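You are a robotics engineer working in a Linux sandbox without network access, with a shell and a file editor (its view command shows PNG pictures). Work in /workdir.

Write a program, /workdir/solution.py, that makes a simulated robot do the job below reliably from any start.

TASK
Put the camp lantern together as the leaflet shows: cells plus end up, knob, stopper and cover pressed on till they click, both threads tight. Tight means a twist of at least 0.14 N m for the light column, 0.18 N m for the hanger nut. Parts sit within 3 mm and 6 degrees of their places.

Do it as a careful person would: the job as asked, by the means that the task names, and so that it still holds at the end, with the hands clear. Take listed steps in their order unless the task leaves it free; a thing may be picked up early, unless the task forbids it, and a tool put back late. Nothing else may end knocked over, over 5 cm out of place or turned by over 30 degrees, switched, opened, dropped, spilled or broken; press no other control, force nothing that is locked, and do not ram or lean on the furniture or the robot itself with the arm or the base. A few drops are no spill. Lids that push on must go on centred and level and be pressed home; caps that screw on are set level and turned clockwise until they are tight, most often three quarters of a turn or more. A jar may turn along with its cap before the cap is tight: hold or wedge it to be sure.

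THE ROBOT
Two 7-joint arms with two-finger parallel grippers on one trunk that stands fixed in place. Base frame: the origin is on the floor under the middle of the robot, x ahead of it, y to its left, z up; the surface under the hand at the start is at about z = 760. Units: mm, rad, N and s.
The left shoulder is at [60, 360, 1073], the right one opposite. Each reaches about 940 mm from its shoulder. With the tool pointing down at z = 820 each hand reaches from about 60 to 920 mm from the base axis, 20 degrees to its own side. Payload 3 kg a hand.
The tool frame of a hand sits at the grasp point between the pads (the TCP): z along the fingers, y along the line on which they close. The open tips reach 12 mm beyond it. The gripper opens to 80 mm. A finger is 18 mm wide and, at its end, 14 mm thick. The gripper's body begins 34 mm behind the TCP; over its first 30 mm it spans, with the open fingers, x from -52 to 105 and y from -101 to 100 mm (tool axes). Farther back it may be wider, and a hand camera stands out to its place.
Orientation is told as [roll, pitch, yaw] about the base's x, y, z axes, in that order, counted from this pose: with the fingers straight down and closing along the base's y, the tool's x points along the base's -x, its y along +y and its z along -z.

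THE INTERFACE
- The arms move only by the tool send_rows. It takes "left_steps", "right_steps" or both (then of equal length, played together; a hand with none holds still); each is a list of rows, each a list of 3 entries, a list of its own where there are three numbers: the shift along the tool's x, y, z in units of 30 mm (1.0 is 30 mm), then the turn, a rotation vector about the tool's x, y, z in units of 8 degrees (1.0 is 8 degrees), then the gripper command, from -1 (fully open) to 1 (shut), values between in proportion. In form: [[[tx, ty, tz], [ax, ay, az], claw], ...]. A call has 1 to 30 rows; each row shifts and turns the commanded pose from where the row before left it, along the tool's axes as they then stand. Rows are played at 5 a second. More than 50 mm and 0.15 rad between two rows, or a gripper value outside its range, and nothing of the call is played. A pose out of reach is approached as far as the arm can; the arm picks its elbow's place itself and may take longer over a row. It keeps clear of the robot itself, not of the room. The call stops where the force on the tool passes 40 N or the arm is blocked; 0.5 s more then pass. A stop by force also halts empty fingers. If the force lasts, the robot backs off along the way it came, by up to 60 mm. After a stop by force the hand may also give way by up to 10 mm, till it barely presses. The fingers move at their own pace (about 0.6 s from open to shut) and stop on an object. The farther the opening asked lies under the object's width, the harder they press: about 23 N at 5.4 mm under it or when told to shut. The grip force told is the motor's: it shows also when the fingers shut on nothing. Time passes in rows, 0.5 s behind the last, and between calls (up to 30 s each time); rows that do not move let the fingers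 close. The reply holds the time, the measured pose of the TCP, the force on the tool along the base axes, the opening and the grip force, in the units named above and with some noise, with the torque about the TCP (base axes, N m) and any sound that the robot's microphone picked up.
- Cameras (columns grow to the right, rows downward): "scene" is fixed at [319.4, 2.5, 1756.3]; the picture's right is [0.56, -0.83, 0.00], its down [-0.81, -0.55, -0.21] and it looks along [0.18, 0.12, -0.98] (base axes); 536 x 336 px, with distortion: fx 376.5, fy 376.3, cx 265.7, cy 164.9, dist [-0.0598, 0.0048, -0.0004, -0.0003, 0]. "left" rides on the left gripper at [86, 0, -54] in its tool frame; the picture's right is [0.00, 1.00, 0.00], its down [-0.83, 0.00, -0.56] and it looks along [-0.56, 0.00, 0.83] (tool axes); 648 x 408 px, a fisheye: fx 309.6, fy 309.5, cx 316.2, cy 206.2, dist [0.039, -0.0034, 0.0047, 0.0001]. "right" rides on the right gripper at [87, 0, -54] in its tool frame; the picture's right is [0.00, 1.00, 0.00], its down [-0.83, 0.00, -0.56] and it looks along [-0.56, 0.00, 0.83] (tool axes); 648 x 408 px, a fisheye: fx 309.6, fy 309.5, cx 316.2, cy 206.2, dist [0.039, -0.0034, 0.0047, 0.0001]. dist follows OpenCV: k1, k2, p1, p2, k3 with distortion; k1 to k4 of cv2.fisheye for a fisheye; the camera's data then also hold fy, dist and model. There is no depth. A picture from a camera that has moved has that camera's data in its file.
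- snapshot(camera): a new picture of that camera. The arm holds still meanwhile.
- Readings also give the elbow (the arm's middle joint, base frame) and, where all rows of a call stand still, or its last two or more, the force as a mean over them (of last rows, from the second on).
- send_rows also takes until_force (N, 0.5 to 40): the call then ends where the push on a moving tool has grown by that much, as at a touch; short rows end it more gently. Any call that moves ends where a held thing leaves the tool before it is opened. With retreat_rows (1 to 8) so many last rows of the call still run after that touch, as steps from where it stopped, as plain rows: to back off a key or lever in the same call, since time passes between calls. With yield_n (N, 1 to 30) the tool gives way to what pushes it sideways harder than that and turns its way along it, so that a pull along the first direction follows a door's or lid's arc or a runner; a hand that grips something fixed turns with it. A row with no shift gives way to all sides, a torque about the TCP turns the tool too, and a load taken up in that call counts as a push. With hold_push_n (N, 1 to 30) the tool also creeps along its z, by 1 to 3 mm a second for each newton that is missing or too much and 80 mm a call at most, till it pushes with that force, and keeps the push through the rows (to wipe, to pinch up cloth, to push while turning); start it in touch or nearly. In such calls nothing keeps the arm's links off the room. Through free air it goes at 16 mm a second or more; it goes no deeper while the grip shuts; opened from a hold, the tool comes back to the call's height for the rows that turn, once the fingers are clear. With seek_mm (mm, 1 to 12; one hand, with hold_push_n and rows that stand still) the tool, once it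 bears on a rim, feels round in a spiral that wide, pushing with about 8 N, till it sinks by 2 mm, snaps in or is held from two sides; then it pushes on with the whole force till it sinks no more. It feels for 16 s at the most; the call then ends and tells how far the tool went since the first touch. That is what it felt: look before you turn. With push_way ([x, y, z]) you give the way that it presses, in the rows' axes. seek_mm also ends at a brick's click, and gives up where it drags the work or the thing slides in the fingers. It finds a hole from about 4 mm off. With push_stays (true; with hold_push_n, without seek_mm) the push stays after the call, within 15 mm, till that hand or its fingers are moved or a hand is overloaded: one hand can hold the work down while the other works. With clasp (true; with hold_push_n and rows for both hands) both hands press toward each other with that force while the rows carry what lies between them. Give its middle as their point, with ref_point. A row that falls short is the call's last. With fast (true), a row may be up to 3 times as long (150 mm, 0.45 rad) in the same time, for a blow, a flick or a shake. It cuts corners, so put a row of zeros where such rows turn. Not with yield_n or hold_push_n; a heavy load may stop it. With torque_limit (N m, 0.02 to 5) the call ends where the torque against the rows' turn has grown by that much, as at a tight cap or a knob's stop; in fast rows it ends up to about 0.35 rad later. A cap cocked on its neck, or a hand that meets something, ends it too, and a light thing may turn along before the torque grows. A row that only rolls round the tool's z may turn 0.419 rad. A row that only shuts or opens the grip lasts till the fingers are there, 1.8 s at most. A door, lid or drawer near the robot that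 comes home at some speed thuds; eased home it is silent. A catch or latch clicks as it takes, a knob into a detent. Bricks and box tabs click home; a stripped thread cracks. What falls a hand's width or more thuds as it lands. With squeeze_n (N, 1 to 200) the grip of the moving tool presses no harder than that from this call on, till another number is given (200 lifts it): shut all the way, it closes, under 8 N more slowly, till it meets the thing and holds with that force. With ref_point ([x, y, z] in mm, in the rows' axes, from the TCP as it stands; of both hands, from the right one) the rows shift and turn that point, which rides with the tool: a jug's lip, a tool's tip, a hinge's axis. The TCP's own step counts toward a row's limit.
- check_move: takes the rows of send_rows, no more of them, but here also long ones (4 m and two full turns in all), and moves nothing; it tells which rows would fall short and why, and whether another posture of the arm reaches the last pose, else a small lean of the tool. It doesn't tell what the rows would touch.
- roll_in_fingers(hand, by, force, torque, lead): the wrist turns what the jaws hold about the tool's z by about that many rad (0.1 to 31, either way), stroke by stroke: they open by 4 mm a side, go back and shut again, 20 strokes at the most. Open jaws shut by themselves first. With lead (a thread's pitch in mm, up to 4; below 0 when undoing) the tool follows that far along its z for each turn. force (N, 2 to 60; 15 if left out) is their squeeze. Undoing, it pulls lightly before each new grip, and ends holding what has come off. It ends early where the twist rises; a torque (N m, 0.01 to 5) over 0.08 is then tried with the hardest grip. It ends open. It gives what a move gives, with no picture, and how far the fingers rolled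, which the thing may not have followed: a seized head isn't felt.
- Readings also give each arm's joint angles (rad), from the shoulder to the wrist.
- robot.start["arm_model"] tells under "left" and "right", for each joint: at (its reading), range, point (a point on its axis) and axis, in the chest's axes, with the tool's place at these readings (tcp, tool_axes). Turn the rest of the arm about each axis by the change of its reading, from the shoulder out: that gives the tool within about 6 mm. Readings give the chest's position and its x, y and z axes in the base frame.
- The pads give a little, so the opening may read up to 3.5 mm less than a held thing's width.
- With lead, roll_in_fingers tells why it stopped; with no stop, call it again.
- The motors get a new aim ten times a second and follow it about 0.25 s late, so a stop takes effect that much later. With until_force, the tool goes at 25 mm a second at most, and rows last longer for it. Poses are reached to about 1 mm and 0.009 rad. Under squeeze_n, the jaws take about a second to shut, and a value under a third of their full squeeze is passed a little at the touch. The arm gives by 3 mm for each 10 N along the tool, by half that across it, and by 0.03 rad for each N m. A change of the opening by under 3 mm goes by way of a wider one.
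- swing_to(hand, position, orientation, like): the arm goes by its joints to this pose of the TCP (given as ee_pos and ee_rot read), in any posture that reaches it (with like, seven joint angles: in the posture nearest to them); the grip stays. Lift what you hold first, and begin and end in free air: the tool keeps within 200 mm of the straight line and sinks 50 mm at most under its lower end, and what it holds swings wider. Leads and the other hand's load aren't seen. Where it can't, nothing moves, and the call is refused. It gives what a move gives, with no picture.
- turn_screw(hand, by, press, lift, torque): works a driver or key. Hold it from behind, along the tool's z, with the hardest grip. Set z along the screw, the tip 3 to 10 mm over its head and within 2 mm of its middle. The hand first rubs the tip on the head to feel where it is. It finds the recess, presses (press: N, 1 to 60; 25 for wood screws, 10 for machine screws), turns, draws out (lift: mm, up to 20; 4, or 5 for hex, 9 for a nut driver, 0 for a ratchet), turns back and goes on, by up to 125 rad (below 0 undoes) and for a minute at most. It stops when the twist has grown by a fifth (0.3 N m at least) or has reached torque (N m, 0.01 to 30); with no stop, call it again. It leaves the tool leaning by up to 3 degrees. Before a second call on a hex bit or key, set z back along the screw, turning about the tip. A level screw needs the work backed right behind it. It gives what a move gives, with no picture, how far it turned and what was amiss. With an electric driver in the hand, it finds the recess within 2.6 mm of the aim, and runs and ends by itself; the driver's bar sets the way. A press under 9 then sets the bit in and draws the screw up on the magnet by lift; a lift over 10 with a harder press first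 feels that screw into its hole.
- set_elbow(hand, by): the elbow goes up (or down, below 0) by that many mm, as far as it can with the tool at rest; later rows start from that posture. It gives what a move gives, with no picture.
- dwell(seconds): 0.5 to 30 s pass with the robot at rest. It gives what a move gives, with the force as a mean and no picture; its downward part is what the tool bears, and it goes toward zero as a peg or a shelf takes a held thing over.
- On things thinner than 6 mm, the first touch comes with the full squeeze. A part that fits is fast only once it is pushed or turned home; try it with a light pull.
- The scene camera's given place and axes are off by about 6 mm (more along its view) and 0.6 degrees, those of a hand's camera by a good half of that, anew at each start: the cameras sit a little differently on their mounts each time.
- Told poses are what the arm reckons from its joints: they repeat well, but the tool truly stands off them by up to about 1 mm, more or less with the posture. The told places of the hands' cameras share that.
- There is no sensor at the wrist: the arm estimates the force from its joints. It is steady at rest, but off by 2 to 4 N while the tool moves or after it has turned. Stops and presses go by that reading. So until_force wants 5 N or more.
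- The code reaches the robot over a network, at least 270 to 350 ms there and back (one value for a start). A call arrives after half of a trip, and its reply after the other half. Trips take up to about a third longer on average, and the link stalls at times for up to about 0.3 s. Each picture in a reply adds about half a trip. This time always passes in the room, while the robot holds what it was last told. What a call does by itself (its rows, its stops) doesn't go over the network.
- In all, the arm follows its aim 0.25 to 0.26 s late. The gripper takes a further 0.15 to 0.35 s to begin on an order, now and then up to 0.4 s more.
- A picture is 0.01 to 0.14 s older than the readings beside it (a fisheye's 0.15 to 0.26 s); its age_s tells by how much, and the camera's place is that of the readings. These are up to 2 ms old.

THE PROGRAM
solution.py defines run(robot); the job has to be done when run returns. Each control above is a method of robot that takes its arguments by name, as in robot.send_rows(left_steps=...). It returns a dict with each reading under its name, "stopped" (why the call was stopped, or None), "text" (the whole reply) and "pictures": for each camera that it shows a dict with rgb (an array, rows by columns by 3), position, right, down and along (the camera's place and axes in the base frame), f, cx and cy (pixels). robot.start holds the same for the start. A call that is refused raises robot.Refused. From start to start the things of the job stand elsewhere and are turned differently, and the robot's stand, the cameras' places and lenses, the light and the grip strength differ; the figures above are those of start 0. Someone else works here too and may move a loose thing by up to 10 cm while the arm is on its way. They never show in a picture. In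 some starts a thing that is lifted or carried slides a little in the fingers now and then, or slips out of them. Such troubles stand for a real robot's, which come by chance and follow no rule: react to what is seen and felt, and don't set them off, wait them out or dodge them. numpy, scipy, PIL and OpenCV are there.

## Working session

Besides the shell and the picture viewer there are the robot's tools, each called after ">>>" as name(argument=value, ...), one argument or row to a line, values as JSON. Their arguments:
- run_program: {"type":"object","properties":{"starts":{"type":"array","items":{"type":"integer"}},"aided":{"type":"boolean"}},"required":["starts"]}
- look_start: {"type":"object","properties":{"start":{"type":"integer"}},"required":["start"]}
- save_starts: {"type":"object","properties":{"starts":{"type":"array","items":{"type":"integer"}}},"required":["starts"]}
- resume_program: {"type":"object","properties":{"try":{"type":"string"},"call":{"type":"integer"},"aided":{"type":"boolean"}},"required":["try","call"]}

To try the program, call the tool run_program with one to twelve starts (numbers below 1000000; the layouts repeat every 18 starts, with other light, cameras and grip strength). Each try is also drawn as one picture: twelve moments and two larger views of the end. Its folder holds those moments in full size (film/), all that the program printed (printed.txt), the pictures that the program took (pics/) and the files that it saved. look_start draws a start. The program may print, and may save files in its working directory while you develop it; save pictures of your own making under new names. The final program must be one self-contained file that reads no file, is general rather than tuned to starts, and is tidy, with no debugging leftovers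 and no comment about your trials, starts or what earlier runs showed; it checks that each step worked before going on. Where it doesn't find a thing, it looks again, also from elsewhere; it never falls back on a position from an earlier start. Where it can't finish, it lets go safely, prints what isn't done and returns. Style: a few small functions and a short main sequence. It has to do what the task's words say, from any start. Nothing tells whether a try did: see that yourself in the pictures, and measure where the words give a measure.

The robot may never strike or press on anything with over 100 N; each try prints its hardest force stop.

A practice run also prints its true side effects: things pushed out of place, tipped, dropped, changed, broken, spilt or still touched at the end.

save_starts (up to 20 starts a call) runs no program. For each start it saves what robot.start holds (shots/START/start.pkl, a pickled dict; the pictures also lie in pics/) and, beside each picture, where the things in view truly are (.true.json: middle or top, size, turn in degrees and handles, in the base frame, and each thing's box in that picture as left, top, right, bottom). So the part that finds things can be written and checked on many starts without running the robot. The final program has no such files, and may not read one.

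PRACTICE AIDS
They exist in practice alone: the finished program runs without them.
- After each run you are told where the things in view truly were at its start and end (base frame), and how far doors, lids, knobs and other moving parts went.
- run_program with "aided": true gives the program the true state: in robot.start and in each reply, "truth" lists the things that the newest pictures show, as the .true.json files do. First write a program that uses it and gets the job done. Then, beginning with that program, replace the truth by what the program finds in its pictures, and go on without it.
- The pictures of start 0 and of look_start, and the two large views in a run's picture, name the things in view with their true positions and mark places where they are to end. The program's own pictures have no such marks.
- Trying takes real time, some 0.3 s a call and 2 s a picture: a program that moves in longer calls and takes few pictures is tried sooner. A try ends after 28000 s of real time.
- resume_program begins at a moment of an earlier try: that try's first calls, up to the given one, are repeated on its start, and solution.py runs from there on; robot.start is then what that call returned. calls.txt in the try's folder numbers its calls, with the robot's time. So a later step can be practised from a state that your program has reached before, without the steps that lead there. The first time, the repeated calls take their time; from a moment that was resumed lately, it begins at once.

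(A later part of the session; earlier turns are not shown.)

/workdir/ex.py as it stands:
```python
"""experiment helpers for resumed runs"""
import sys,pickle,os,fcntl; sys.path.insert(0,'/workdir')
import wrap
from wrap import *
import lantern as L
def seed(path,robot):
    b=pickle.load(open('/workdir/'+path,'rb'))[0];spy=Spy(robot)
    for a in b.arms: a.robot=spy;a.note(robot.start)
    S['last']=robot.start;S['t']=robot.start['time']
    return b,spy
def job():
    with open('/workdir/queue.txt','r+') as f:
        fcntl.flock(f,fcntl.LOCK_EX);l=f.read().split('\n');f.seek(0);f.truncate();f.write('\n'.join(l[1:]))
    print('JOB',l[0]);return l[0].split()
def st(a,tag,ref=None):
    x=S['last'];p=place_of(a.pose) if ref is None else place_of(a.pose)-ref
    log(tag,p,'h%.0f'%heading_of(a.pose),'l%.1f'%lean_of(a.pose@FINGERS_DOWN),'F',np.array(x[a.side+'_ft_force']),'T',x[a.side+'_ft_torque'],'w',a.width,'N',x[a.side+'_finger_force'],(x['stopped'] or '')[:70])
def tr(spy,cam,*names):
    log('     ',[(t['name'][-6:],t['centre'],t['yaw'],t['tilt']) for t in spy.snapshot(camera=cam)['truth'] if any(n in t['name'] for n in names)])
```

```bash
cd /workdir && cat src/c_view* src/f_plan*
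```

```text
# ---------------------------------------------------------------- pictures and model fitting

class View:
    """A hand camera's picture. `mount` corrects the told pose of the camera; `screens` are
    pairs of solids and their pose, the things in the hand's own way."""

    def __init__(self, picture, mount, screens):
        self.rgb = picture["rgb"].astype(np.float32)
        axes = np.transpose([picture["right"], picture["down"], picture["along"]])
        self.told = shift(*picture["position"]) @ turn(*Rotation.from_matrix(axes).as_rotvec(degrees=True))
        self.focal, self.centre = np.array([picture["f"], picture["fy"]]), np.array([picture["cx"], picture["cy"]])
        self.lens = np.r_[picture["dist"][3::-1], 1.0]
        self.mount, self.screens = mount, screens

    @property
    def pose(self):
        return self.told @ self.mount

    def pixels(self, local):
        """Where points given in the camera's own frame show."""
        radius = np.hypot(local[..., 0], local[..., 1]) + 1e-9
        angle = np.arctan2(radius, local[..., 2])
        return local[..., :2] * (angle * np.polyval(self.lens, angle ** 2) / radius)[..., None] * self.focal + self.centre

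    def project(self, points):
        return self.pixels(apply(inv(self.pose), points))

    def inside(self, pixels, border=4):
        within = (pixels > border) & (pixels < np.array(self.rgb.shape[1::-1]) - border)
        return within.all(-1) & (norm((pixels - self.centre) / self.focal, axis=-1) < 1.05)

    def shows(self, points, screens=()):
        seen = self.inside(self.project(points))
        for solids, pose in (*self.screens, *screens):
            back = inv(pose)
            seen[seen] = ~screened(solids, apply(back, place_of(self.pose)), apply(back, points[seen]), 1.0)
        return seen


def sample(image, pixels):
    """An image's values at a 2-D array of pixel positions."""
    return cv2.remap(image, pixels.astype(np.float32), None, cv2.INTER_LINEAR, borderMode=cv2.BORDER_REPLICATE)


# Edge points of a model, their pixels, the normals there and the edge strength along these.
Marks = namedtuple("Marks", "view points pixels normals offsets strength")
Fit = namedtuple("Fit", "pose support")


def mark_edges(view, shape, pose, reach, screens=()):
    """Read the picture across each visible edge of a shape, up to `reach` pixels to either side."""
    points, ways = edges(shape, apply(inv(pose), place_of(view.pose)))
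    pixels = view.project(apply(pose, points))
    runs = view.project(apply(pose, points + 0.1 * ways)) - pixels
    seen = view.shows(apply(pose, points), screens) & (norm(runs, axis=1) > 0.02)
    points, pixels, runs = points[seen], pixels[seen], unit(runs[seen])
    normals = runs[:, ::-1] * [1, -1]
    offsets = np.arange(-np.ceil(reach) - 1, np.ceil(reach) + 1.1, 0.5)
    if not seen.any():
        return Marks(view, points, pixels, normals, offsets[1:-1], np.zeros((0, len(offsets) - 2)))
    lines = pixels[:, None] + normals[:, None] * offsets[:, None]
    colours = sum(sample(view.rgb, lines + side * runs[:, None]) for side in (-1, 0, 1)) / 3
    slopes = ndimage.gaussian_filter1d(colours[:, 2:] - colours[:, :-2], 1.0, axis=1)
    return Marks(view, points, pixels, normals, offsets[1:-1], norm(slopes, axis=2))


def nearest_edges(marks, reach):
    """Offset and weight of the likeliest edge along each normal."""
    g = marks.strength
    peaks = (g[:, 1:-1] >= g[:, 2:]) & (g[:, 1:-1] > g[:, :-2])
    appeal = peaks * np.sqrt(g[:, 1:-1]) * np.exp(-0.5 * (marks.offsets[1:-1] / (0.7 * reach)) ** 2)
    rows, best = np.arange(len(g)), appeal.argmax(1) + 1
    before, top, after = g[rows, best - 1], g[rows, best], g[rows, best + 1]
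    offset = marks.offsets[best] + np.clip(0.25 * (before - after) / np.minimum(before - 2 * top + after, -1e-6), -1, 1)
    return offset, peaks.any(1) * top ** 2 / (top ** 2 + 7.0 ** 2)


def drift(marks, pose, axes):
    """How far each mark moves along its normal for a small step of the shape in these axes."""
    steps = [axes @ nudge(0.05 * step) @ inv(axes) @ pose for step in np.eye(7, 6)]
    moved = marks.view.project(np.array([apply(step, marks.points) for step in steps]))
    return ((moved[:6] - moved[6]) * marks.normals).sum(-1).T / 0.05


def salience(marks):
    """How much the edge at each offset stands out from those near it."""
    gain = marks.strength / (marks.strength + 12)
    return ndimage.maximum_filter1d(gain, 3, axis=1) - ndimage.uniform_filter1d(gain, 25, axis=1)


def evidence(shape, pose, views, screens=()):
    """How plainly the views show the shape at this pose: about 0 if it is not there, 0.2 or more if it is."""
    gains = [salience(mark_edges(view, shape, pose, 6, screens)) for view in views]
    gains = np.concatenate([gain[:, gain.shape[1] // 2] for gain in gains])
    return gains.sum() / (len(gains) + 20)


def search(shape, pose, views, axes, steps, screens=()):
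    """Of the given small steps, take the one that lays the shape's edges best on those seen."""
    score = -1e-6 * norm(steps, axis=1)
    for view in views:
        moves = drift(mark_edges(view, shape, pose, 0, screens), pose, axes) @ steps.T
        if len(moves):
            marks = mark_edges(view, shape, pose, np.abs(moves).max() + 6, screens)
            score += np.take_along_axis(salience(marks), np.rint(2 * (moves - marks.offsets[0])).astype(int), 1).sum(0)
    return axes @ nudge(steps[score.argmax()]) @ inv(axes) @ pose


def grid(*spans, pitch=1.0):
    """All steps within these spans of the six degrees of freedom."""
    return np.array(list(product(*(np.arange(-(s // pitch), s // pitch + 1) * pitch for s in spans))))


def support_of(weight, misfit):
    """The share of a model's edge points that lie on edges of the picture. A few points alone count for little."""
    return np.sum(weight * (np.abs(misfit) < 1.2)) / max(len(weight), 60)


def refine(shape, pose, views, axes, spread, screens=()):
    """Fit the pose to the edges nearby. `spread` tells, in `axes`, how far off it may be."""
    expected, stiffness = pose, np.diag(1 / np.square(spread, dtype=float))
    for reach in (4, 3, 2, 2):
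        marks = [mark_edges(view, shape, pose, reach, screens) for view in views]
        slope = np.vstack([drift(m, pose, axes) for m in marks])
        offset, weight = np.hstack([nearest_edges(m, reach) for m in marks])
        away, step = step_of(inv(axes) @ pose @ inv(expected) @ axes), np.zeros(6)
        for _ in range(5):
            trust = 0.5 * weight / (1 + ((offset - slope @ step) / (0.3 * reach)) ** 2)
            step = np.linalg.solve(slope.T * trust @ slope + stiffness, slope.T * trust @ offset - stiffness @ away)
        pose = axes @ nudge(step) @ inv(axes) @ pose
    return Fit(pose, support_of(weight, offset - slope @ step))


def refit(shape, pose, views, axes, spread, screens, *grids):
    """Refine a pose, unless a step from one of the grids, the likeliest first, leads to a clearly better fit."""
    best = refine(shape, pose, views, axes, spread, screens)
    for steps in grids:
        far = refine(shape, search(shape, pose, views, axes, steps, screens), views, axes, spread, screens)
        best = far if far.support > best.support + 0.07 else best
    return best


def fit_mount(shape, pose, views):
    """Adjust the mount that these views of one thing share, along with the thing's pose."""
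    mount, stiffness = views[0].mount, np.diag(1 / np.square([4, 4, 8, 0.5, 0.5, 0.5] + [1e3] * 6))
    alone = [search(shape, pose, [view], pose, grid(9, 9, 15, 0, 0, 3, pitch=1.5)) for view in views]
    alone = [refine(shape, own, [view], own, [5, 5, 5, 3, 3, 3]).pose for view, own in zip(views, alone)]
    for reach in (2, 4, 3, 2, 2):
        marks = [mark_edges(view, shape, own, reach) for view, own in zip(views, alone)]
        slope = np.vstack([np.c_[-drift(m, pose, m.view.pose), drift(m, pose, pose)] for m in marks])
        offset, weight = np.hstack([nearest_edges(m, reach) for m in marks])
        offset += np.hstack([((m.pixels - m.view.project(apply(pose, m.points))) * m.normals).sum(1) for m in marks])
        away, step = np.r_[step_of(mount), np.zeros(6)], np.zeros(12)
        for slack in (30, 10, 3, 1, 0.5, 0.3, 0.3):
            trust = 0.2 * weight / (1 + ((offset - slope @ step) / (slack * reach)) ** 2)
            step = np.linalg.solve(slope.T * trust @ slope + stiffness, slope.T * trust @ offset - stiffness @ away)
        mount[:] = mount @ nudge(step[:6])
        pose = pose @ nudge(step[6:])
        alone = [pose] * len(views)
    return Fit(pose, support_of(weight, offset - slope @ step))
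# ---------------------------------------------------------------- choosing the moves

# The part, the arm, the tool's pose in the part's frame, the pose that the part is to get, and how awkward it all is.
Plan = namedtuple("Plan", "part arm grip goal cost")
NO_PLAN = Plan(None, None, None, None, np.inf)
MOST_LEAN = 50


class Relief:
    """The height of everything on the bench."""

    def __init__(self, ground, parts):
        heights = np.maximum(ground, heights_of(parts))
        self.grown = {margin: grown(heights, margin) for margin in (2, 7, 18)}

    def rise(self, poses, points, margin):
        """How far points, carried by each of the poses, would have to rise to clear all within a margin."""
        points = apply(poses, points)
        return (self.grown[margin][cell_of(points)] - points[..., 2]).max(-1)

    def crowding(self, poses, opening):
        """How tight a place each of these poses is for the hand: infinite where it does not fit."""
        cost = np.where(lean_of(poses @ FINGERS_DOWN) < MOST_LEAN, 0.0, np.inf)
        for margin, room, weight in ((2, 0.4, 1e9), (7, 5, 0.2), (18, 10, 0.05)):
            fits = cost < 1e3
            cost[fits] += weight * (self.rise(poses[fits], hand_points(opening), margin) + room).clip(0, 12)
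        return np.where(cost < 1e3, cost, np.inf)


def opening_for(name):
    return KINDS[name].width + (8 if name in ("knob", "stopper") else 11)


@lru_cache(maxsize=None)
def grips_of(name, upright):
    """Poses of the tool at which it can hold a part, in the part's frame, and how awkward each is."""
    kind, options = KINDS[name], []
    tilts = (0, 10, 20, 30, 40, 48) if upright else (30, 40, 48, 60, 75, 90, 105, 120, 135, 150, 180)
    for (rank, height), tilt, side in product(enumerate(kind.grips[:1 if upright else None]), tilts, (1, -1)):
        for back in ((3.5, 7) if tilt else (0,)) if upright else (0, 5, 8, 11, 14):
            grip = shift(z=height) @ turn(y=side * tilt) @ FINGERS_DOWN @ shift(z=-back)
            points = apply(grip, hand_points(opening_for(name)))
            if (side > 0 or tilt % 180) and depth_in(SHAPES[name].solids + SHAPES[name].bulk, points).max() < -1.5:
                spins = range(0, 360, 15 if upright and name != "stopper" else 90)
                cost = tilt / 8 * upright + back / 7 + rank / 4
                options += [(turn(z=spin) @ grip, cost) for spin in spins]
                if upright:
                    break
    return tuple(map(np.array, zip(*options)))


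def hover_pose(name, tool, lift):
    """From where the hand's camera sees both a held part and its place: a wide part is held aside."""
    hover = shift(z=lift) @ tool
    hover[..., :2, 3] -= 70 * unit(tool[..., :2, 0]) * (name in ("cover", "roof"))
    return hover


def choose_plan(bench, part, goals, lift, most_tilt=180, penalty=lambda tools: 0):
    """The least awkward way to take a part and bring it to one of the goals, coming from so high above."""
    relief, opening = bench.relief(but=part), opening_for(part.name)
    grips, costs = grips_of(part.name, part.upright)
    usable = (lean_of(grips @ FINGERS_DOWN) < most_tilt + 1) & (abs((part.pose @ grips)[:, 2, 1]) < 0.3)
    grips, tools = grips[usable], part.pose @ grips[usable]
    costs = costs[usable] + relief.crowding(tools, opening)
    options = [(cost + 0.6 * (arm is not bench.working), arm, grip) for arm in bench.arms
               for grip, cost in zip(grips, costs + arm.effort(tools, shift(z=70) @ tools))]
    best, unsteady = NO_PLAN, np.where(lean_of(goals) < 45, lean_of(goals) / 6, 0)
    for cost, arm, grip in sorted(options, key=lambda option: option[0]):
        if cost >= best.cost - 0.5:
            break
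        tools = goals @ grip
        total = cost + unsteady + penalty(tools) + arm.effort(tools, hover_pose(part.name, tools, lift))
        total[total < best.cost] += relief.crowding(tools[total < best.cost], opening)
        if total.min() < best.cost:
            best = Plan(part, arm, grip, goals[total.argmin()], total.min())
    return best


def lift_for(bench, step):
    """How far above its seat a part is clear of the lantern."""
    return height_of(bench.lantern.shape) + 15 - step.seat[2, 3]


def plan_fitting(bench, step):
    """The best way to take a part for a step straight to its seat."""
    lantern, mouth = bench.lantern, apply(step.seat, (step.guide + 10) * UP)

    def blindness(tools):
        """Column and globe must not hide a rod's hole from the camera."""
        eyes = apply(inv(lantern.pose) @ tools, [CAMERA])[:, 0]
        return 12 * screened(lantern.shape.solids, mouth, eyes, 6) if step.name == "rod" else 0

    seats = np.array([lantern.pose @ step.seat @ turn(z=spin) for spin in range(0, 360, KINDS[step.name].period)])
    parts = [part for part in bench.loose if part.name == step.name and (part.upright or part.name == "rod")]
    most_tilt = 0 if step.hold == "thread" else 180
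    plans = [choose_plan(bench, part, seats, lift_for(bench, step), most_tilt, blindness) for part in parts]
    return min([NO_PLAN, *plans], key=lambda plan: plan.cost)


def free_spots(bench, part, shunned):
    """A few bare places on the mat for a part, well away from other things and from the shunned points."""
    things = (np.maximum(bench.ground, heights_of(bench.parts(but=part))) > MAT + 1) | bench.racks
    radius = norm(apply(part.pose, hull_of(part.shape))[:, :2] - part.middle[:2], axis=1).max()
    places, spots = floor_plan(MAT), []
    score = distance_from(things).clip(0, 70 + radius)
    score -= sum((170 - norm(places[..., :2] - point[:2], axis=2)).clip(0) for point in shunned) / 2
    score[distance_from(things | ~bench.mat) < radius + 15] = -np.inf
    while len(spots) < 4 and np.isfinite(score.max()):
        spots.append(places.reshape(-1, 3)[score.argmax()])
        score[norm(places - spots[-1], axis=2) < 70] = -np.inf
    return spots


def plans_aside(bench, part, shunned):
    """Ways to stand a part on a free spot, and for a fallen one also ways to lay it there."""
    tips = [np.eye(4)]
    if not part.upright and height_of(part.shape) < 30:
        tips += [turn(*lean) for lean in ((12, 0), (-12, 0), (0, 12), (0, -12))]
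    groups = [[turn(z=spin) @ resting(part.shape, tip) for tip in tips for spin in range(0, 360, 45)]]
    if not part.upright:
        groups += [[pose] for pose in attitudes(part.name, part.shape, False)[::9] if lean_of(pose) < 135]
    spots = free_spots(bench, part, shunned)
    plans = [choose_plan(bench, part, np.array([shift(*spot) @ pose for spot in spots for pose in group]), 60)
             for group in groups if spots]
    return [plan for plan in plans if plan.arm]


def look_ahead(bench, step, depth):
    """The first move of the cheapest way to a step, with up to `depth` things set elsewhere before it."""
    wanted = [part for part in bench.loose if part.name == step.name]
    best = plan_fitting(bench, step)
    best = best._replace(cost=min(best.cost, 40 if any(part.upright for part in wanted) else 80))
    busy = [place_of(bench.lantern.pose @ step.seat)] + [part.middle for part in wanted]
    for part in bench.loose if depth else ():
        if min(norm((part.middle - point)[:2]) for point in busy) < 130 + part.shape.solids[0].a:
            for aside in plans_aside(bench, part, [point for point in busy if norm(point - part.middle) > 1]):
                cost, pose = aside.cost / 2 + (7 if part.name == "rod" else 4), part.pose
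                if cost < best.cost:
                    part.pose = straightened(part.shape, aside.goal)
                    cost += look_ahead(bench, step, depth - 1).cost
                    part.pose = pose
                    best = aside._replace(cost=cost) if cost < best.cost else best
    return best


def next_move(bench, step):
    """The plan for a step, or for a move that makes way for it."""
    if not any(part.name == step.name for part in bench.loose):
        raise Trouble(f"no {step.name} is in sight")
    for depth in range(3):
        plan = look_ahead(bench, step, depth)
        if plan.cost < 9 + 15 * depth:
            break
    if not plan.arm:
        raise Trouble(f"there is no way to fit the {step.name}")
    return plan


# The tool's pose in the base's frame, with the edges of both fingertips sunk into the two wells of one side.
HOOKS = [turn(z=side) @ shift(-24.5, 0, 34.5) @ turn(y=-25) @ shift(9, 0, 12) @ turn(z=flip) @ FINGERS_DOWN
         for side in range(0, 360, 90) for flip in (0, 180)]
HOOK_OPENING = 27.5


def site_cost(bench, pose):
    """How awkward the work will be with the base at this pose."""
    relief = Relief(bench.ground, [Part("base", bench.lantern.shape, pose), *bench.loose])
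    cost = sum(max(0, 125 - norm((part.middle - place_of(pose))[:2])) / 15 for part in bench.loose if part.name == "rod")
    for step in LEAFLET[:2]:
        grips, costs = grips_of(step.name, True)
        tools = pose @ step.seat @ grips
        costs = costs + relief.crowding(tools, opening_for(step.name))
        cost += min(12, *((costs + arm.effort(tools)).min() for arm in bench.arms))
    top = place_of(pose) + 250 * UP
    return cost + min(30, *(3 * arm.effort(shift(*top) @ turn(z=arm.easy_heading(top)) @ FINGERS_DOWN) for arm in bench.arms))


def plan_drawing(bench):
    """A way to draw the base over bare mat to a place where the work is much easier, if there is one."""
    base, bottom = bench.lantern, hull_of(bench.lantern.shape) * [1, 1, 0]
    things = (np.maximum(bench.ground, heights_of(bench.loose)) > MAT + 1) | bench.racks
    room, relief = distance_from(things), bench.relief(but=base)
    needed = min(room[cell_of(apply(base.pose, bottom))].min() - 2, 12)
    best = NO_PLAN._replace(cost=site_cost(bench, base.pose) - 3)
    for x, y, spin in product((-50, -90, -130), (0, -35, 35), (0, -25, 25)):
        way = np.array([shift(x * share, y * share) @ base.pose @ turn(z=spin * share) for share in np.linspace(0, 1, 9)])
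        clear = room[cell_of(apply(way, bottom))].min(1)
        if clear.min() >= needed and clear[-1] > 12 and bench.mat[cell_of(apply(way[-1], bottom))].all():
            site = site_cost(bench, way[-1]) + abs(y) / 70 + abs(spin) / 30
            for hook, arm in product(HOOKS, bench.arms) if site < best.cost else ():
                slant = abs(wrap(bearing(-(way @ hook)[:, :2, 2]) - bearing(np.array([x, y])))).max()
                cost = site + (arm.effort(way @ hook) + relief.crowding(way @ hook, HOOK_OPENING)).max() / 2 + slant / 45
                if slant < 55 and np.ptp(arm.roll(way @ hook)) < 90 and cost < best.cost:
                    best = Plan(base, arm, hook, way[-1], cost)
    return best
```

```bash
cd /workdir; cat solution.py; ls runs | tail -30
```

```text
import sys; sys.path.insert(0,'/workdir')
from ex import *
def run(robot):
    b,spy=seed('runs/035_start43/d0082_plan.pkl',robot)
    a=b.arms[0]
    for s in ('left','right'): print([np.round(j['range'],2).tolist() for j in robot.start.get('arm_model',{}).get(s,{}).get('joints',[])] )
    st(a,'at');print(S['last']['left_joint angles'],a.wrist,a.roll(a.pose))
    try: L.fly(b,a,a.rest)
    except Trouble as e: print(e)
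    st(a,'at');print(S['last']['left_joint angles'],a.wrist,a.roll(a.pose));print(S['text'][-600:])
    x=spy.swing_to(hand='left',position=place_of(a.rest).tolist(),orientation=[0,0,0],like=[-0.7,-0.7,0.1,2.6,0.05,1.2,-0.7]);a.note(x)
    st(a,'at');print(S['last']['left_joint angles'],a.wrist,a.roll(a.pose));print(S['text'][-300:])
029_start30
029_start31
029_start32
029_start33
029_start34
029_start35
030_start1
030_start12
030_start13
030_start17
031_start13
032_start13
033_start13
034_start21
034_start25
034_start33
034_start34
035_start38
035_start39
035_start43
035_start53
036_start53
037_start39
038_start53
039_start53
040_start53
041_start53
042_start53
043_start53
044_start43
```

```bash
cd /workdir && for r in 036_start53 037_start39 041_start53 042_start53 043_start53 044_start43; do echo "##### $r"; cut -c1-220 runs/$r/printed.txt | head -70; done
```

```text
##### 036_start53
JOB runs/035_start53/d0591_hold_rod.pkl 6 3
[1 1078s]   hold rod tip moved [-0.1  0.6 -0.1] turn [-0.1 -0.1 -0. ] sup 0.86 w 9.1 
[1 1078s]   track [676.8  72.3 767.9] y-77.3 l0.0 moved [-0.4  0.3  0.7 -0.  -0.   0. ] sup 0.68 
[1 1078s] before [636.1  96.7 935.3] h-32 l0.8 F [1.1 0.3 1.5] T [-0.1, 0.1, 0.0] w 9.1 N 26.0 
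[1 1078s] [-0.2 -0.1 13.7]
[2 1084s]    STOPPED stopped in row 2 (right hand): it sank and bears again, or is held from two sides; the commanded pose is now the measured one
[2 1084s] after [636.4  96.3 921.2] h-32 l0.7 F [1.6 1.2 1.9] T [-0.13, 0.07, 0.11] w 9.1 N 25.9 stopped in row 2 (right hand): it sank and bears again, or is held fro
[2 1084s] [ 0.3  1.  -0.4]
time: 1083.9
left_ee_pos: [328.5, 558.9, 1098.6]
left_ee_rot: [0.0, -0.002, -0.002]
left_ft_force: [2.6, -2.9, 0.2]
left_mean force: [3.1, -2.61, -0.67]
left_ft_torque: [0.27, 0.33, 0.18]
left_width: 79.8
left_finger_force: 0.0
left_joint angles: [-0.815, -0.714, 0.154, 2.644, 0.108, 1.206, -0.738]
left_elbow: [-31.0, 246.1, 1364.9]
right_ee_pos: [636.4, 96.3, 921.2]
right_ee_rot: [0.011, 0.005, -0.562]
right_ft_force: [1.6, 1.2, 1.9]
right_mean force: [1.22, 0.42, 5.82]
right_ft_torque: [-0.13, 0.07, 0.11]
right_width: 9.1
right_finger_force: 25.9
right_joint angles: [0.527, 0.744, 0.19, 1.37, -0.14, 1.031, 1.3]
right_elbow: [287.9, -208.8, 1251.0]
right joints allow a turn about the tool's
[3 1084s]   hold rod tip moved [-2.2 -0.2 -1.2] turn [ 0.1 -3.1  0. ] sup 0.78 w 9.1 
[3 1084s]   track [677.1  71.9 767.5] y-77.2 l0.0 moved [ 0.4  0.2 -0.4 -0.  -0.   0.1] sup 0.67 
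[3 1084s] [1.5 2.3 1.2]
##### 037_start39
JOB runs/035_start39/d0049_hold_knob.pkl 6 3
[1 152s]   hold knob tip moved [ 1.8  0.2 -0.9] turn [-0.  -0.1  0. ] sup 0.89 w 19.0 
[1 152s]   track [599.6 111.  765.3] y8.0 l0.0 moved [-0.   0.2 -0.3  0.  -0.   0.1] sup 0.84 
[1 152s] before [586.   45.3 818.4] h-82 l0.4 F [0.3 1.2 0.9] T [-0.13, 0.12, -0.05] w 19.0 N 42.2 
[1 152s] [ 0.2  1.2 11.7]
[2 156s]    HEARD snap
[2 156s]    STOPPED stopped in row 2 (left hand): it sank and bears again, or is held from two sides; the commanded pose is now the measured one
[2 156s] after [585.6  45.3 807.7] h-82 l0.4 F [-0.7  0.4  1.7] T [-0.16, 0.06, -0.01] w 19.0 N 42.2 stopped in row 2 (left hand): it sank and bears again, or is held from
[2 156s] [-0.2  1.3  1. ]
491]
the left tool went since the first touch: [-0.2, 0.1, -0.8]
chest position: [0.0, 0.1, 1073.0]
chest axes: [[1.0, 0.0, 0.0], [0.0, 1.0, 0.0], [0.0, 0.0, 1.0]]
heard: snap
stopped in row 2 (left hand): it sank and bears again, or is held from two sides; the commanded pose is now the measured one
[3 156s]   hold knob tip moved [-0.1  0.  -0.4] turn [-0.  0.  0.] sup 0.66 w 19.0 
[3 156s]   track [599.7 111.3 765.5] y7.8 l0.0 moved [ 0.1  0.3  0.2  0.  -0.  -0.2] sup 0.77 
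[3 156s] [-0.1  0.9  1.2]
##### 041_start53
[3 1448s]   track [677.   71.4 767.2] y-77.9 l0.0 moved [-0.  -0.2 -0.   0.   0.   0.1] sup 0.70 | err [0.4 0.  1.1] yaw -77.0 tilt 0
[5 1453s]   feel 9 free short [ 0.3 -0.  -0.7] F [ 0.5 -0.9  1.2]
[9 1458s]   lined [-0.3 -0.9 -1.2]
[10 1458s]        [('r nut', 965.0, 93.0), (' base', 785.0, -77.0), ('cover', 832.0, 102.0), (' roof', 932.0, 12.0)]
[15 1468s]        [('r nut', 966.0, 169.0), (' base', 785.0, -77.0), ('cover', 833.0, 102.0), (' roof', 934.0, 12.0)]
[20 1481s]        [('r nut', 965.0, -114.0), (' base', 785.0, -77.0), ('cover', 833.0, 102.0), (' roof', 934.0, 12.0)]
[25 1493s]        [('r nut', 964.0, -38.0), (' base', 785.0, -77.0), ('cover', 833.0, 102.0), (' roof', 934.0, 12.0)]
[30 1505s]        [('r nut', 963.0, 99.0), (' base', 785.0, -77.0), ('cover', 833.0, 102.0), (' roof', 933.0, 12.0)]
[[ 45  42  38  34  31  27  23  20  16  12   8   5   1  -2  -6 -10 -14 -17 -21 -25 -28 -32 -36 -39 -43 -47 -51]
 [ 25  25  24  24  23  22  22  21  21  20  19  19  18  17  17  16  15  15  14  14  13  12  12  11  10  10   9]
 [ -3  -5  -8  -3   1   0   0   2  -3  -1  -5 -11 -14 -16 -17 -17 -12 -10 -13 -14 -22 -29 -31 -31 -39 -37 -29]
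 [  0   0   0   0   0   0   0   0   0   0   0   0   0   0   0   0   0   0   0   0   0   0   0   0   0   0   0]
 [394 394 394 394 394 394 394 394 394 394 394 394 394 394 394 394 394 394 394 394 394 394 394 394 394 394 394]
 [ -1  -1   0   0  -1  -1  -2  -2  -2  -2  -2  -2  -2  -2  -2  -2  -2  -2  -2  -2  -3  -4  -3  -2  -3  -3  -4]]
[[ 49  46  42  38  35  31  27  23  20  16  13   9   5   2  -2  -6 -10 -13 -17 -21 -24 -28 -31 -35 -39 -42 -46]
 [ 28  28  27  26  26  25  24  24  23  23  22  21  21  20  19  19  18  18  17  16  16  15  14  14  13  12  12]
 [ -6  -6  -7  -9 -12  -4  -6  -7   3   4   0  -5  -8  -8 -10  -9 -13  -9 -17 -24 -29 -32 -35 -37 -34 -31 -39]
 [  0   0   0   0   0   0   0   0   0   0   0   0   0   0   0   0   0   0   0   0   0   0   0   0   0   0   0]
 [394 394 394 394 394 394 394 394 394 394 394 394 394 394 394 394 394 394 394 394 394 394 394 394 394 394 394]
 [  0  -1  -1  -1  -1  -1  -1  -1  -1  -1  -2  -2  -2  -2  -2  -2  -2  -2  -1  -1  -3  -3  -3  -3  -4  -4  -4]]
[91 1576s]    HEARD snap
[93 1579s] sunk [677.7  70.9 964.3] h144 l0.2 F [-0.1  0.3  2. ] T [0.01, 0.09, 0.02] w 26.9 N 24.1 
[97 1582s]        [('r nut', 962.0, 88.0), (' base', 785.0, -77.0), ('cover', 832.0, 103.0), (' roof', 933.0, 12.0)]
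[98 1584s]    HEARD pop
[101 1586s]        [('r nut', 962.0, 77.0), (' base', 785.0, -78.0), ('cover', 832.0, 102.0), (' roof', 933.0, 11.0)]
[104 1590s]    HEARD pop
[105 1590s]        [('r nut', 962.0, 65.0), (' base', 785.0, -78.0), ('cover', 832.0, 101.0), (' roof', 933.0, 10.0)]
[109 1594s]        [('r nut', 962.0, 54.0), (' base', 785.0, -78.0), ('cover', 832.0, 101.0), (' roof', 933.0, 9.0)]
[113 1598s]        [('r nut', 962.0, 45.0), (' base', 785.0, -79.0), ('cover', 832.0, 101.0), (' roof', 933.0, 9.0)]
[117 1602s]        [('r nut', 962.0, 40.0), (' base', 785.0, -80.0), ('cover', 832.0, 99.0), (' roof', 933.0, 7.0)]
[120 1605s]    HEARD pop
[121 1605s]        [('r nut', 962.0, 37.0), (' base', 785.0, -81.0), ('cover', 832.0, 99.0), (' roof', 933.0, 6.0)]
[124 1609s]    HEARD pop
[125 1609s]        [('r nut', 962.0, 36.0), (' base', 785.0, -81.0), ('cover', 832.0, 98.0), (' roof', 933.0, 5.0)]
[126 1611s]    HEARD snap
[129 1613s]        [('r nut', 962.0, 29.0), (' base', 785.0, -84.0), ('cover', 832.0, 96.0), (' roof', 933.0, 2.0)]
[[ 51  47  43  40  36  32  29  25  21  18  14  10   7   3  -1  -4  -8 -12 -15 -19 -23 -27 -30 -34 -37 -41 -45]
 [ 28  27  26  26  25  25  24  23  23  22  21  21  20  20  19  18  18  17  16  16  15  14  14  13  13  12  11]
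 [ 13  11  19   6  11  12  11  12   7  16  18  18  12  15  11   8  12  13   3   2 -13 -13 -17  -3  -8  -2   8]
 [ 24  24  24  24  24  24  24  24  24  24  24  24  24  24  24  24  24  25  25  24  25  24  24  24  24  24  24]
 [269 269 269 269 269 269 269 269 269 269 269 269 269 269 269 269 270 270 270 270 270 270 269 267 267 269 269]
 [  2   2   2   2   2   2   3   3   3   2   2   3   3   2   2   2   1   1   1   0   0   0   0  -1   0   0  -1]]
[20.2 14.2 11.8 20.3 24.8 22.7 17.2 21.5 34.2]
[130 1613s]        [('r nut', 962.0, 29.0), (' base', 785.0, -84.0), ('cover', 832.0, 96.0), (' roof', 933.0, 2.0)]
##### 042_start53
JOB runs/035_start53/d0820_screw.pkl
[2 1445s]   track [677.1  71.5 767.3] y-77.9 l0.0 moved [-0.2 -0.1  0.1  0.   0.  -0. ] sup 0.70 | err [0.5 0.2 1.2] yaw -77.0 tilt 0
[4 1450s]   feel 9 free short [ 0.  -0.2  0. ] F [0.4 1.  1.8]
[8 1454s]   lined [ 1.1  0.1 -0.9]
{'stopped': None, 'text': 'taken', 'taken': '', 'truth': 0, 'pictures': 0}
[9 1454s]        [('r nut', 965.0, 93.0), (' base', 785.0, -77.0), ('cover', 832.0, 102.0), (' roof', 932.0, 12.0)]
[26 1501s]        [('r nut', 963.0, -176.0), (' base', 785.0, -77.0), ('cover', 833.0, 103.0), (' roof', 934.0, 12.0)]
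[41 1519s] idle [-14.  -2.  -2.  -4. -11. -11. -12. -14. -12.  -8.  -3. -12.]
[56 1536s] idle [ -7. -11. -11. -11.  -8.  -5.  -7. -12. -12. -20. -19. -16.]
[62 1544s] sunk [677.4  71.2 964.2] h147 l0.3 F [-0.1  0.3  2.8] T [-0.08, -0.07, -0.11] w 27.0 N 24.0 
[67 1550s]    HEARD snap
[74 1557s] load [-1.5  2.   4.5]
[75 1557s]        [('r nut', 962.0, 154.0), (' base', 785.0, -77.0), ('cover', 832.0, 102.0), (' roof', 933.0, 12.0)]
[81 1568s] sunk [677.6  70.9 963.5] h148 l0.1 F [-0.7  2.   3.4] T [-0.12, -0.06, -0.2] w 27.2 N 24.5 
[93 1581s] load [-13.   -2.2  11.5]
[94 1581s]        [('r nut', 962.0, 124.0), (' base', 785.0, -77.0), ('cover', 832.0, 102.0), (' roof', 933.0, 12.0)]
[100 1591s] sunk [676.9  71.2 963. ] h148 l0.1 F [-1.1  1.1  3.8] T [-0.23, -0.08, -0.04] w 27.2 N 24.9 
[112 1604s] load [10.   6.8  7.8]
[113 1604s]        [('r nut', 962.0, 95.0), (' base', 785.0, -78.0), ('cover', 832.0, 102.0), (' roof', 933.0, 11.0)]
[119 1614s] sunk [677.   71.1 962.3] h148 l0.2 F [0.3 1.5 3.1] T [-0.05, -0.01, 0.01] w 27.0 N 24.6 
[131 1627s] load [23.5 20.5 11.2]
[132 1627s]        [('r nut', 962.0, 71.0), (' base', 785.0, -78.0), ('cover', 832.0, 102.0), (' roof', 933.0, 10.0)]
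[138 1637s] sunk [677.4  70.9 961.4] h148 l0.4 F [-0.6  1.   2.8] T [-0.14, 0.06, -0.11] w 26.9 N 24.9 
[150 1650s] load [20.5 25.8 28.5]
[151 1650s]        [('r nut', 962.0, 42.0), (' base', 785.0, -78.0), ('cover', 832.0, 101.0), (' roof', 933.0, 8.0)]
[157 1660s] sunk [676.9  71.2 960.3] h148 l0.2 F [-1.5  1.1  5.2] T [-0.15, -0.04, -0.04] w 26.9 N 24.6 
[169 1673s] load [24.  16.2 28. ]
[170 1673s]        [('r nut', 962.0, 15.0), (' base', 785.0, -79.0), ('cover', 832.0, 101.0), (' roof', 933.0, 6.0)]
[176 1683s] sunk [677.1  70.8 958.3] h148 l0.3 F [-1.   0.6  3.2] T [-0.17, -0.05, -0.01] w 26.9 N 24.1 
[178 1685s]    HEARD pop
[179 1686s]    HEARD snap
[188 1696s] load [33.2 41.2 25. ]
[189 1696s]        [('r nut', 962.0, 9.0), (' base', 785.0, -79.0), ('cover', 832.0, 100.0), (' roof', 933.0, 3.0)]
[196 1709s] [(' base', -79.0), ('globe', 121.0), ('d rod', -140.0), ('d rod', -35.0), ('d rod', -125.0), (' roof', 3.0), (' knob', 156.0), ('opper', 100.0), ('cover', 100.0), ('r nut', 9.0), ('board', -90.0), ('plate', -
##### 043_start53
JOB runs/035_start53/d0396_screw.pkl
[2 720s]   track [677.9  67.5 765.7] y-67.7 l0.0 moved [-0.1 -0.  -0.1  0.  -0.   0. ] sup 0.80 | err [ 0.1  0.5 -0.3] yaw -67.0 tilt 0
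[4 725s]   feel 9 free short [-0.6 -0.1 -0.2] F [-1.5  0.3  0.5]
[8 730s]   lined [ 0.4  0.2 -1.6]
{'stopped': None, 'text': 'taken', 'taken': '', 'truth': 0, 'pictures': 0}
[9 730s]        [('r nut', 783.0, -40.0), (' base', 785.0, -67.0), ('cover', 832.0, 112.0), (' roof', 778.0, -90.0), ('olumn', 912.0, -175.0)]
[26 773s]        [('r nut', 783.0, -40.0), (' base', 785.0, -68.0), ('cover', 832.0, 112.0), (' roof', 778.0, -90.0), ('olumn', 908.0, -72.0)]
[41 790s] idle [-14. -13.   0. -18.  -3. -13.  -9.   3.  -3.   7. -15. -12.]
[56 807s] idle [-21.  -4. -22.   5.  -5.  -3.  -8. -18. -26.  10. -29. -10.]
[62 816s] sunk [678.2  67.1 927.3] h-15 l0.1 F [ 0.9 -0.7  1.5] T [-0.2, 0.15, -0.01] w 19.0 N 25.6 
[74 829s] load [-1.4 -8.2 16.5]
[75 829s]        [('r nut', 783.0, -40.0), (' base', 785.0, -68.0), ('cover', 832.0, 112.0), (' roof', 778.0, -90.0), ('olumn', 908.0, -102.0)]
[81 839s] sunk [678.2  67.4 926.7] h-15 l0.1 F [ 3.9 -3.6 -0.2] T [-0.28, 0.33, -0.01] w 19.0 N 24.5 
[93 852s] load [ 4.9 -1.5 -3.5]
[94 852s]        [('r nut', 783.0, -40.0), (' base', 785.0, -68.0), ('cover', 832.0, 112.0), (' roof', 778.0, -90.0), ('olumn', 908.0, -131.0)]
[100 862s] sunk [678.4  67.3 926. ] h-15 l0.2 F [ 1.5 -1.5  1.2] T [-0.07, 0.19, -0.13] w 19.0 N 25.0 
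[112 874s] load [5.1 2.8 6.2]
[113 874s]        [('r nut', 783.0, -40.0), (' base', 785.0, -68.0), ('cover', 832.0, 112.0), (' roof', 778.0, -90.0), ('olumn', 907.0, -161.0)]
[119 884s] sunk [678.1  67.5 925.4] h-15 l0.1 F [ 2.8 -1.8  0.4] T [-0.27, 0.38, -0.06] w 19.0 N 25.9 
[131 897s] load [31.9 32.  20.8]
[132 897s]        [('r nut', 783.0, -40.0), (' base', 785.0, -68.0), ('cover', 832.0, 112.0), (' roof', 778.0, -90.0), ('olumn', 907.0, -176.0)]
[138 908s] sunk [678.   67.4 924.5] h-15 l0.3 F [ 1.6 -3.5  0.6] T [0.23, 0.24, -0.13] w 19.2 N 25.3 
[150 921s] load [34.4 24.  25.2]
[151 921s]        [('r nut', 783.0, -40.0), (' base', 785.0, -68.0), ('cover', 832.0, 111.0), (' roof', 778.0, -90.0), ('olumn', 907.0, -176.0)]
[157 931s] sunk [677.9  67.3 923.8] h-15 l0.1 F [ 1.5 -1.6  3.9] T [-0.14, 0.65, -0.28] w 19.0 N 25.2 
[169 944s] load [19.1 10.5 26.2]
[170 944s]        [('r nut', 783.0, -40.0), (' base', 785.0, -69.0), ('cover', 832.0, 111.0), (' roof', 778.0, -90.0), ('olumn', 907.0, -177.0)]
[176 955s] sunk [678.2  67.5 921.7] h-15 l0.1 F [ 0.7 -0.5  3.6] T [0.1, 0.4, -0.1] w 19.0 N 25.4 
[188 967s] load [17.4 21.2 19. ]
[189 967s]        [('r nut', 783.0, -40.0), (' base', 785.0, -69.0), ('cover', 832.0, 111.0), (' roof', 778.0, -90.0), ('olumn', 907.0, -177.0)]
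[196 978s] [(' base', -69.0), (' cell', -50.0), (' cell', -143.0), (' cell', 125.0), ('globe', 115.0), ('d rod', -90.0), ('d rod', -90.0), ('d rod', -90.0), ('d rod', -90.0), (' roof', -90.0), (' knob', 166.0), ('opper',
##### 044_start43
[]
[]
[0 213s] at [392.5 116.2 868.1] h-0 l36.1 F [-0.6 -0.3  0.1] T [0.08, -0.11, -0.2] w 79.9 N 0.1 
[-0.991, -0.613, 2.07, 2.531, 2.309, -0.082, -1.087] -17.280512330720484 81.24752986787041
[1 217s]    OUT OF REACH
the left hand was stopped on its way
[1 217s] at [360.5 345.4 986.4] h-0 l17.4 F [-0.2  0.5 -0.9] T [-0.05, -0.16, -0.2] w 79.9 N 0.1 
[0.485, -0.346, -0.307, 2.618, 2.855, -0.572, -2.742] -112.10502742487174 47.772791037395734
f reach, approached as far as the arm can: row 10 (row 10: joint 5, 6 at its end (1 is at the shoulder); short by 9.0 mm and 0.017 rad)
right_ee_pos: [330.7, -560.7, 1098.3]
right_ee_rot: [0.002, -0.005, 0.0]
right_ft_force: [-0.2, 0.6, 0.8]
right_ft_torque: [0.02, -0.22, 0.09]
right_width: 79.9
right_finger_force: 0.0
right_joint angles: [-0.721, -0.696, 0.07, 2.641, 0.054, 1.196, -0.686]
right_elbow: [-40.8, -263.0, 1368.2]
left joints allow a turn about the tool's z of: [0.873, -4.712]
chest position: [-0.1, 0.1, 1072.7]
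chest axes: [[1.0, 0.0001, 0.0], [-0.0001, 1.0, 0.0], [0.0, 0.0, 1.0]]
[2 222s] at [ 330.1  560.5 1100.2] h0 l0.3 F [ 0.2  0.3 -0.1] T [0.05, -0.04, -0.2] w 79.9 N 0.1 
[-0.731, -0.696, 0.08, 2.634, 0.058, 1.208, -0.686] 5.695095254025524 8.75685257872064
 -0.1]
right_ft_torque: [0.01, -0.2, 0.1]
right_width: 79.9
right_finger_force: 0.0
right_joint angles: [-0.721, -0.696, 0.07, 2.641, 0.052, 1.196, -0.686]
right_elbow: [-41.0, -264.0, 1368.0]
chest position: [-0.2, -0.0, 1072.7]
chest axes: [[1.0, 0.0, 0.0001], [0.0, 1.0, 0.0], [-0.0001, 0.0, 1.0]]
```

```bash
cd /workdir && head -60 runs/035_start38/printed.txt | cut -c1-200; ls runs/035_start38 | head -30
```

```text
[18 36s] stock True 17s cpu
[26 70s] mount [-2.91, -0.37, -0.51, -0.18, 0.18, -0.12] support 0.86 8
[35 95s] mount [2.07, 0.01, 5.53, -0.01, 0.06, -0.04] support 0.89 8
[35 95s] stock True 44s cpu
       base [757.6 -29.7 766. ] y87.8 l0.0 0.47
       cover [670.9 229.5 766. ] y1.8 l0.0 0.50
       roof [ 674.7 -306.4  766. ] y9.7 l0.0 0.48
       globe [550.  -44.1 766. ] y1.6 l0.0 0.40
       cell [ 733.1 -131.6  766. ] y0.0 l0.0 0.48
       cell [769.4 235.  769.3] y3.0 l0.0 0.41
       cell [789.7 159.  769. ] y0.0 l0.0 0.35
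       cell [789.8 121.8 766. ] y0.0 l0.0 0.35
       stopper [ 541.6 -118.   766. ] y73.9 l0.0 0.42
       knob [ 722.2 -214.5  766. ] y0.0 l0.0 0.44
       column [684.  101.8 766. ] y-4.0 l0.0 0.37
       nut [ 552.3 -244.2  766. ] y6.0 l0.0 0.47
       rod [ 791.8 -295.9  766. ] y0.0 l0.0 0.40
       rod [ 791.3 -181.4  766. ] y0.0 l0.0 0.39
       rod [ 791.6 -257.9  766. ] y0.0 l0.0 0.39
       rod [ 791.5 -219.6  766. ] y0.0 l0.0 0.37
[35 95s] drawing ('left', '[667.6 -64.7 766. ] y112.8 l0.0') 7.4
[40 135s]   track [759.  -30.9 766.1] y88.1 l0.2 moved [ 0.  0. -0. -0.  0. -0.] sup 0.86 
[45 143s]   lined [ 0.  -0.1  5.2]
[46 145s]   feel 6 free short [-0.1  0.  -0.1] F [-2.   0.4 -1.2]
[47 150s]   feel 18 free short [ 0.1 -0.7  0.3] F [1.  0.1 0.8]
Trouble: the lantern is not where it was seen.
[71 199s] stock True 36s cpu
       base [734.7 -36.6 766. ] y97.0 l0.0 0.39
       cover [672.  229.4 766. ] y1.9 l0.0 0.47
       roof [ 674.4 -305.7  766. ] y9.1 l0.0 0.48
       globe [549.5 -43.5 766. ] y3.1 l0.0 0.47
       cell [ 732.6 -131.1  766. ] y0.0 l0.0 0.54
       cell [771.4 235.  766. ] y3.0 l0.0 0.45
       cell [791.9 159.5 766. ] y-1.5 l0.0 0.39
       cell [792.5 121.3 766. ] y-0.0 l0.0 0.39
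       stopper [ 541.8 -117.6  766. ] y72.2 l0.0 0.47
       knob [ 722.5 -214.7  766. ] y-3.0 l0.0 0.50
       column [685.5 102.2 766. ] y-1.0 l0.0 0.44
       nut [ 552.3 -243.6  766. ] y10.0 l0.0 0.53
       rod [ 791.1 -181.1  766. ] y0.0 l0.0 0.49
       rod [ 791.3 -295.5  766. ] y0.0 l0.0 0.46
       rod [ 791.2 -257.4  766. ] y0.0 l0.0 0.45
       rod [ 791.5 -219.3  766. ] y0.0 l0.0 0.45
[71 199s] drawing None 10.1
[71 199s] === step 0 knob: knob [ 722.5 -214.7  766. ] y-3.0 l0.0 right tilt 20 -> [799.9 -50.8 788. ] y-8.0 l0.0 cost 4.7 (0s)
[75 238s]   measure knob [ 722.8 -215.5  766.7] y-3.0 l0.0 moved [ 0.4 -0.7  0.7 -0.   0.  -0. ] ev 0.27 
[78 243s]   feel 9 free short [-0.3 -0.4 -0.8] F [ 0.1 -0.3 -0.9]
[82 249s]   hold knob tip moved [ 0.2 -0.1  0.2] turn [-0.  0.  0.] sup 0.65 w 18.7 
[82 249s]   track [734.7 -38.5 767.3] y97.1 l0.0 moved [-1.9  0.2  1.3  0.  -0.   0.1] sup 0.76 
[84 253s]   feel 9 free short [ 0.9 -0.3 -0.4] F [1.2 0.2 1.5]
[85 253s]   hold knob tip moved [-0.4  0.1 -1.1] turn [-0.1  0.   0. ] sup 0.70 w 18.7 
[85 253s]   track [734.7 -38.5 767.6] y97.1 l0.0 moved [-0.   0.1  0.3  0.  -0.   0. ] sup 0.65 
[86 254s]   lined [ 0.   0.2 13.1]
[87 256s]   feel 5 TOUCH short [0.4 0.2 7.2] F [ 0.3 -0.7 -1.3]
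[88 256s]   hold knob tip moved [ 0.1 -0.   0.2] turn [-0.  0.  0.] sup 0.50 w 18.7 
[88 256s]   track [734.8 -38.5 767.9] y97.1 l0.0 moved [-0.  -0.1  0.3 -0.  -0.   0. ] sup 0.67 
[90 259s]   lined [ 0.3  0.  12.8]
[91 261s]   feel 5 TOUCH short [1.1 0.5 6.4] F [ 2.5 -0.2  0.6]
[93 263s]   lined [-0.   0.2 11.7]
[94 264s]   feel 5 TOUCH short [1.1 0.1 6.5] F [-0.7  1.7  0. ]
calls.txt
d0035_stock.pkl
d0040_track.pkl
d0050_track.pkl
d0071_plan.pkl
d0071_stock.pkl
d0075_measure_knob.pkl
d0082_hold_knob.pkl
d0082_track.pkl
d0085_hold_knob.pkl
d0085_track.pkl
d0088_hold_knob.pkl
d0088_track.pkl
d0106_hold_knob.pkl
d0106_track.pkl
d0125_inspect.pkl
d0125_plan.pkl
d0125_track.pkl
d0129_measure_globe.pkl
d0136_hold_globe.pkl
d0143_measure_globe.pkl
d0143_plan.pkl
d0147_measure_stopper.pkl
d0154_hold_stopper.pkl
d0154_track.pkl
d0157_hold_stopper.pkl
d0157_track.pkl
d0170_inspect.pkl
d0170_plan.pkl
d0170_track.pkl
```

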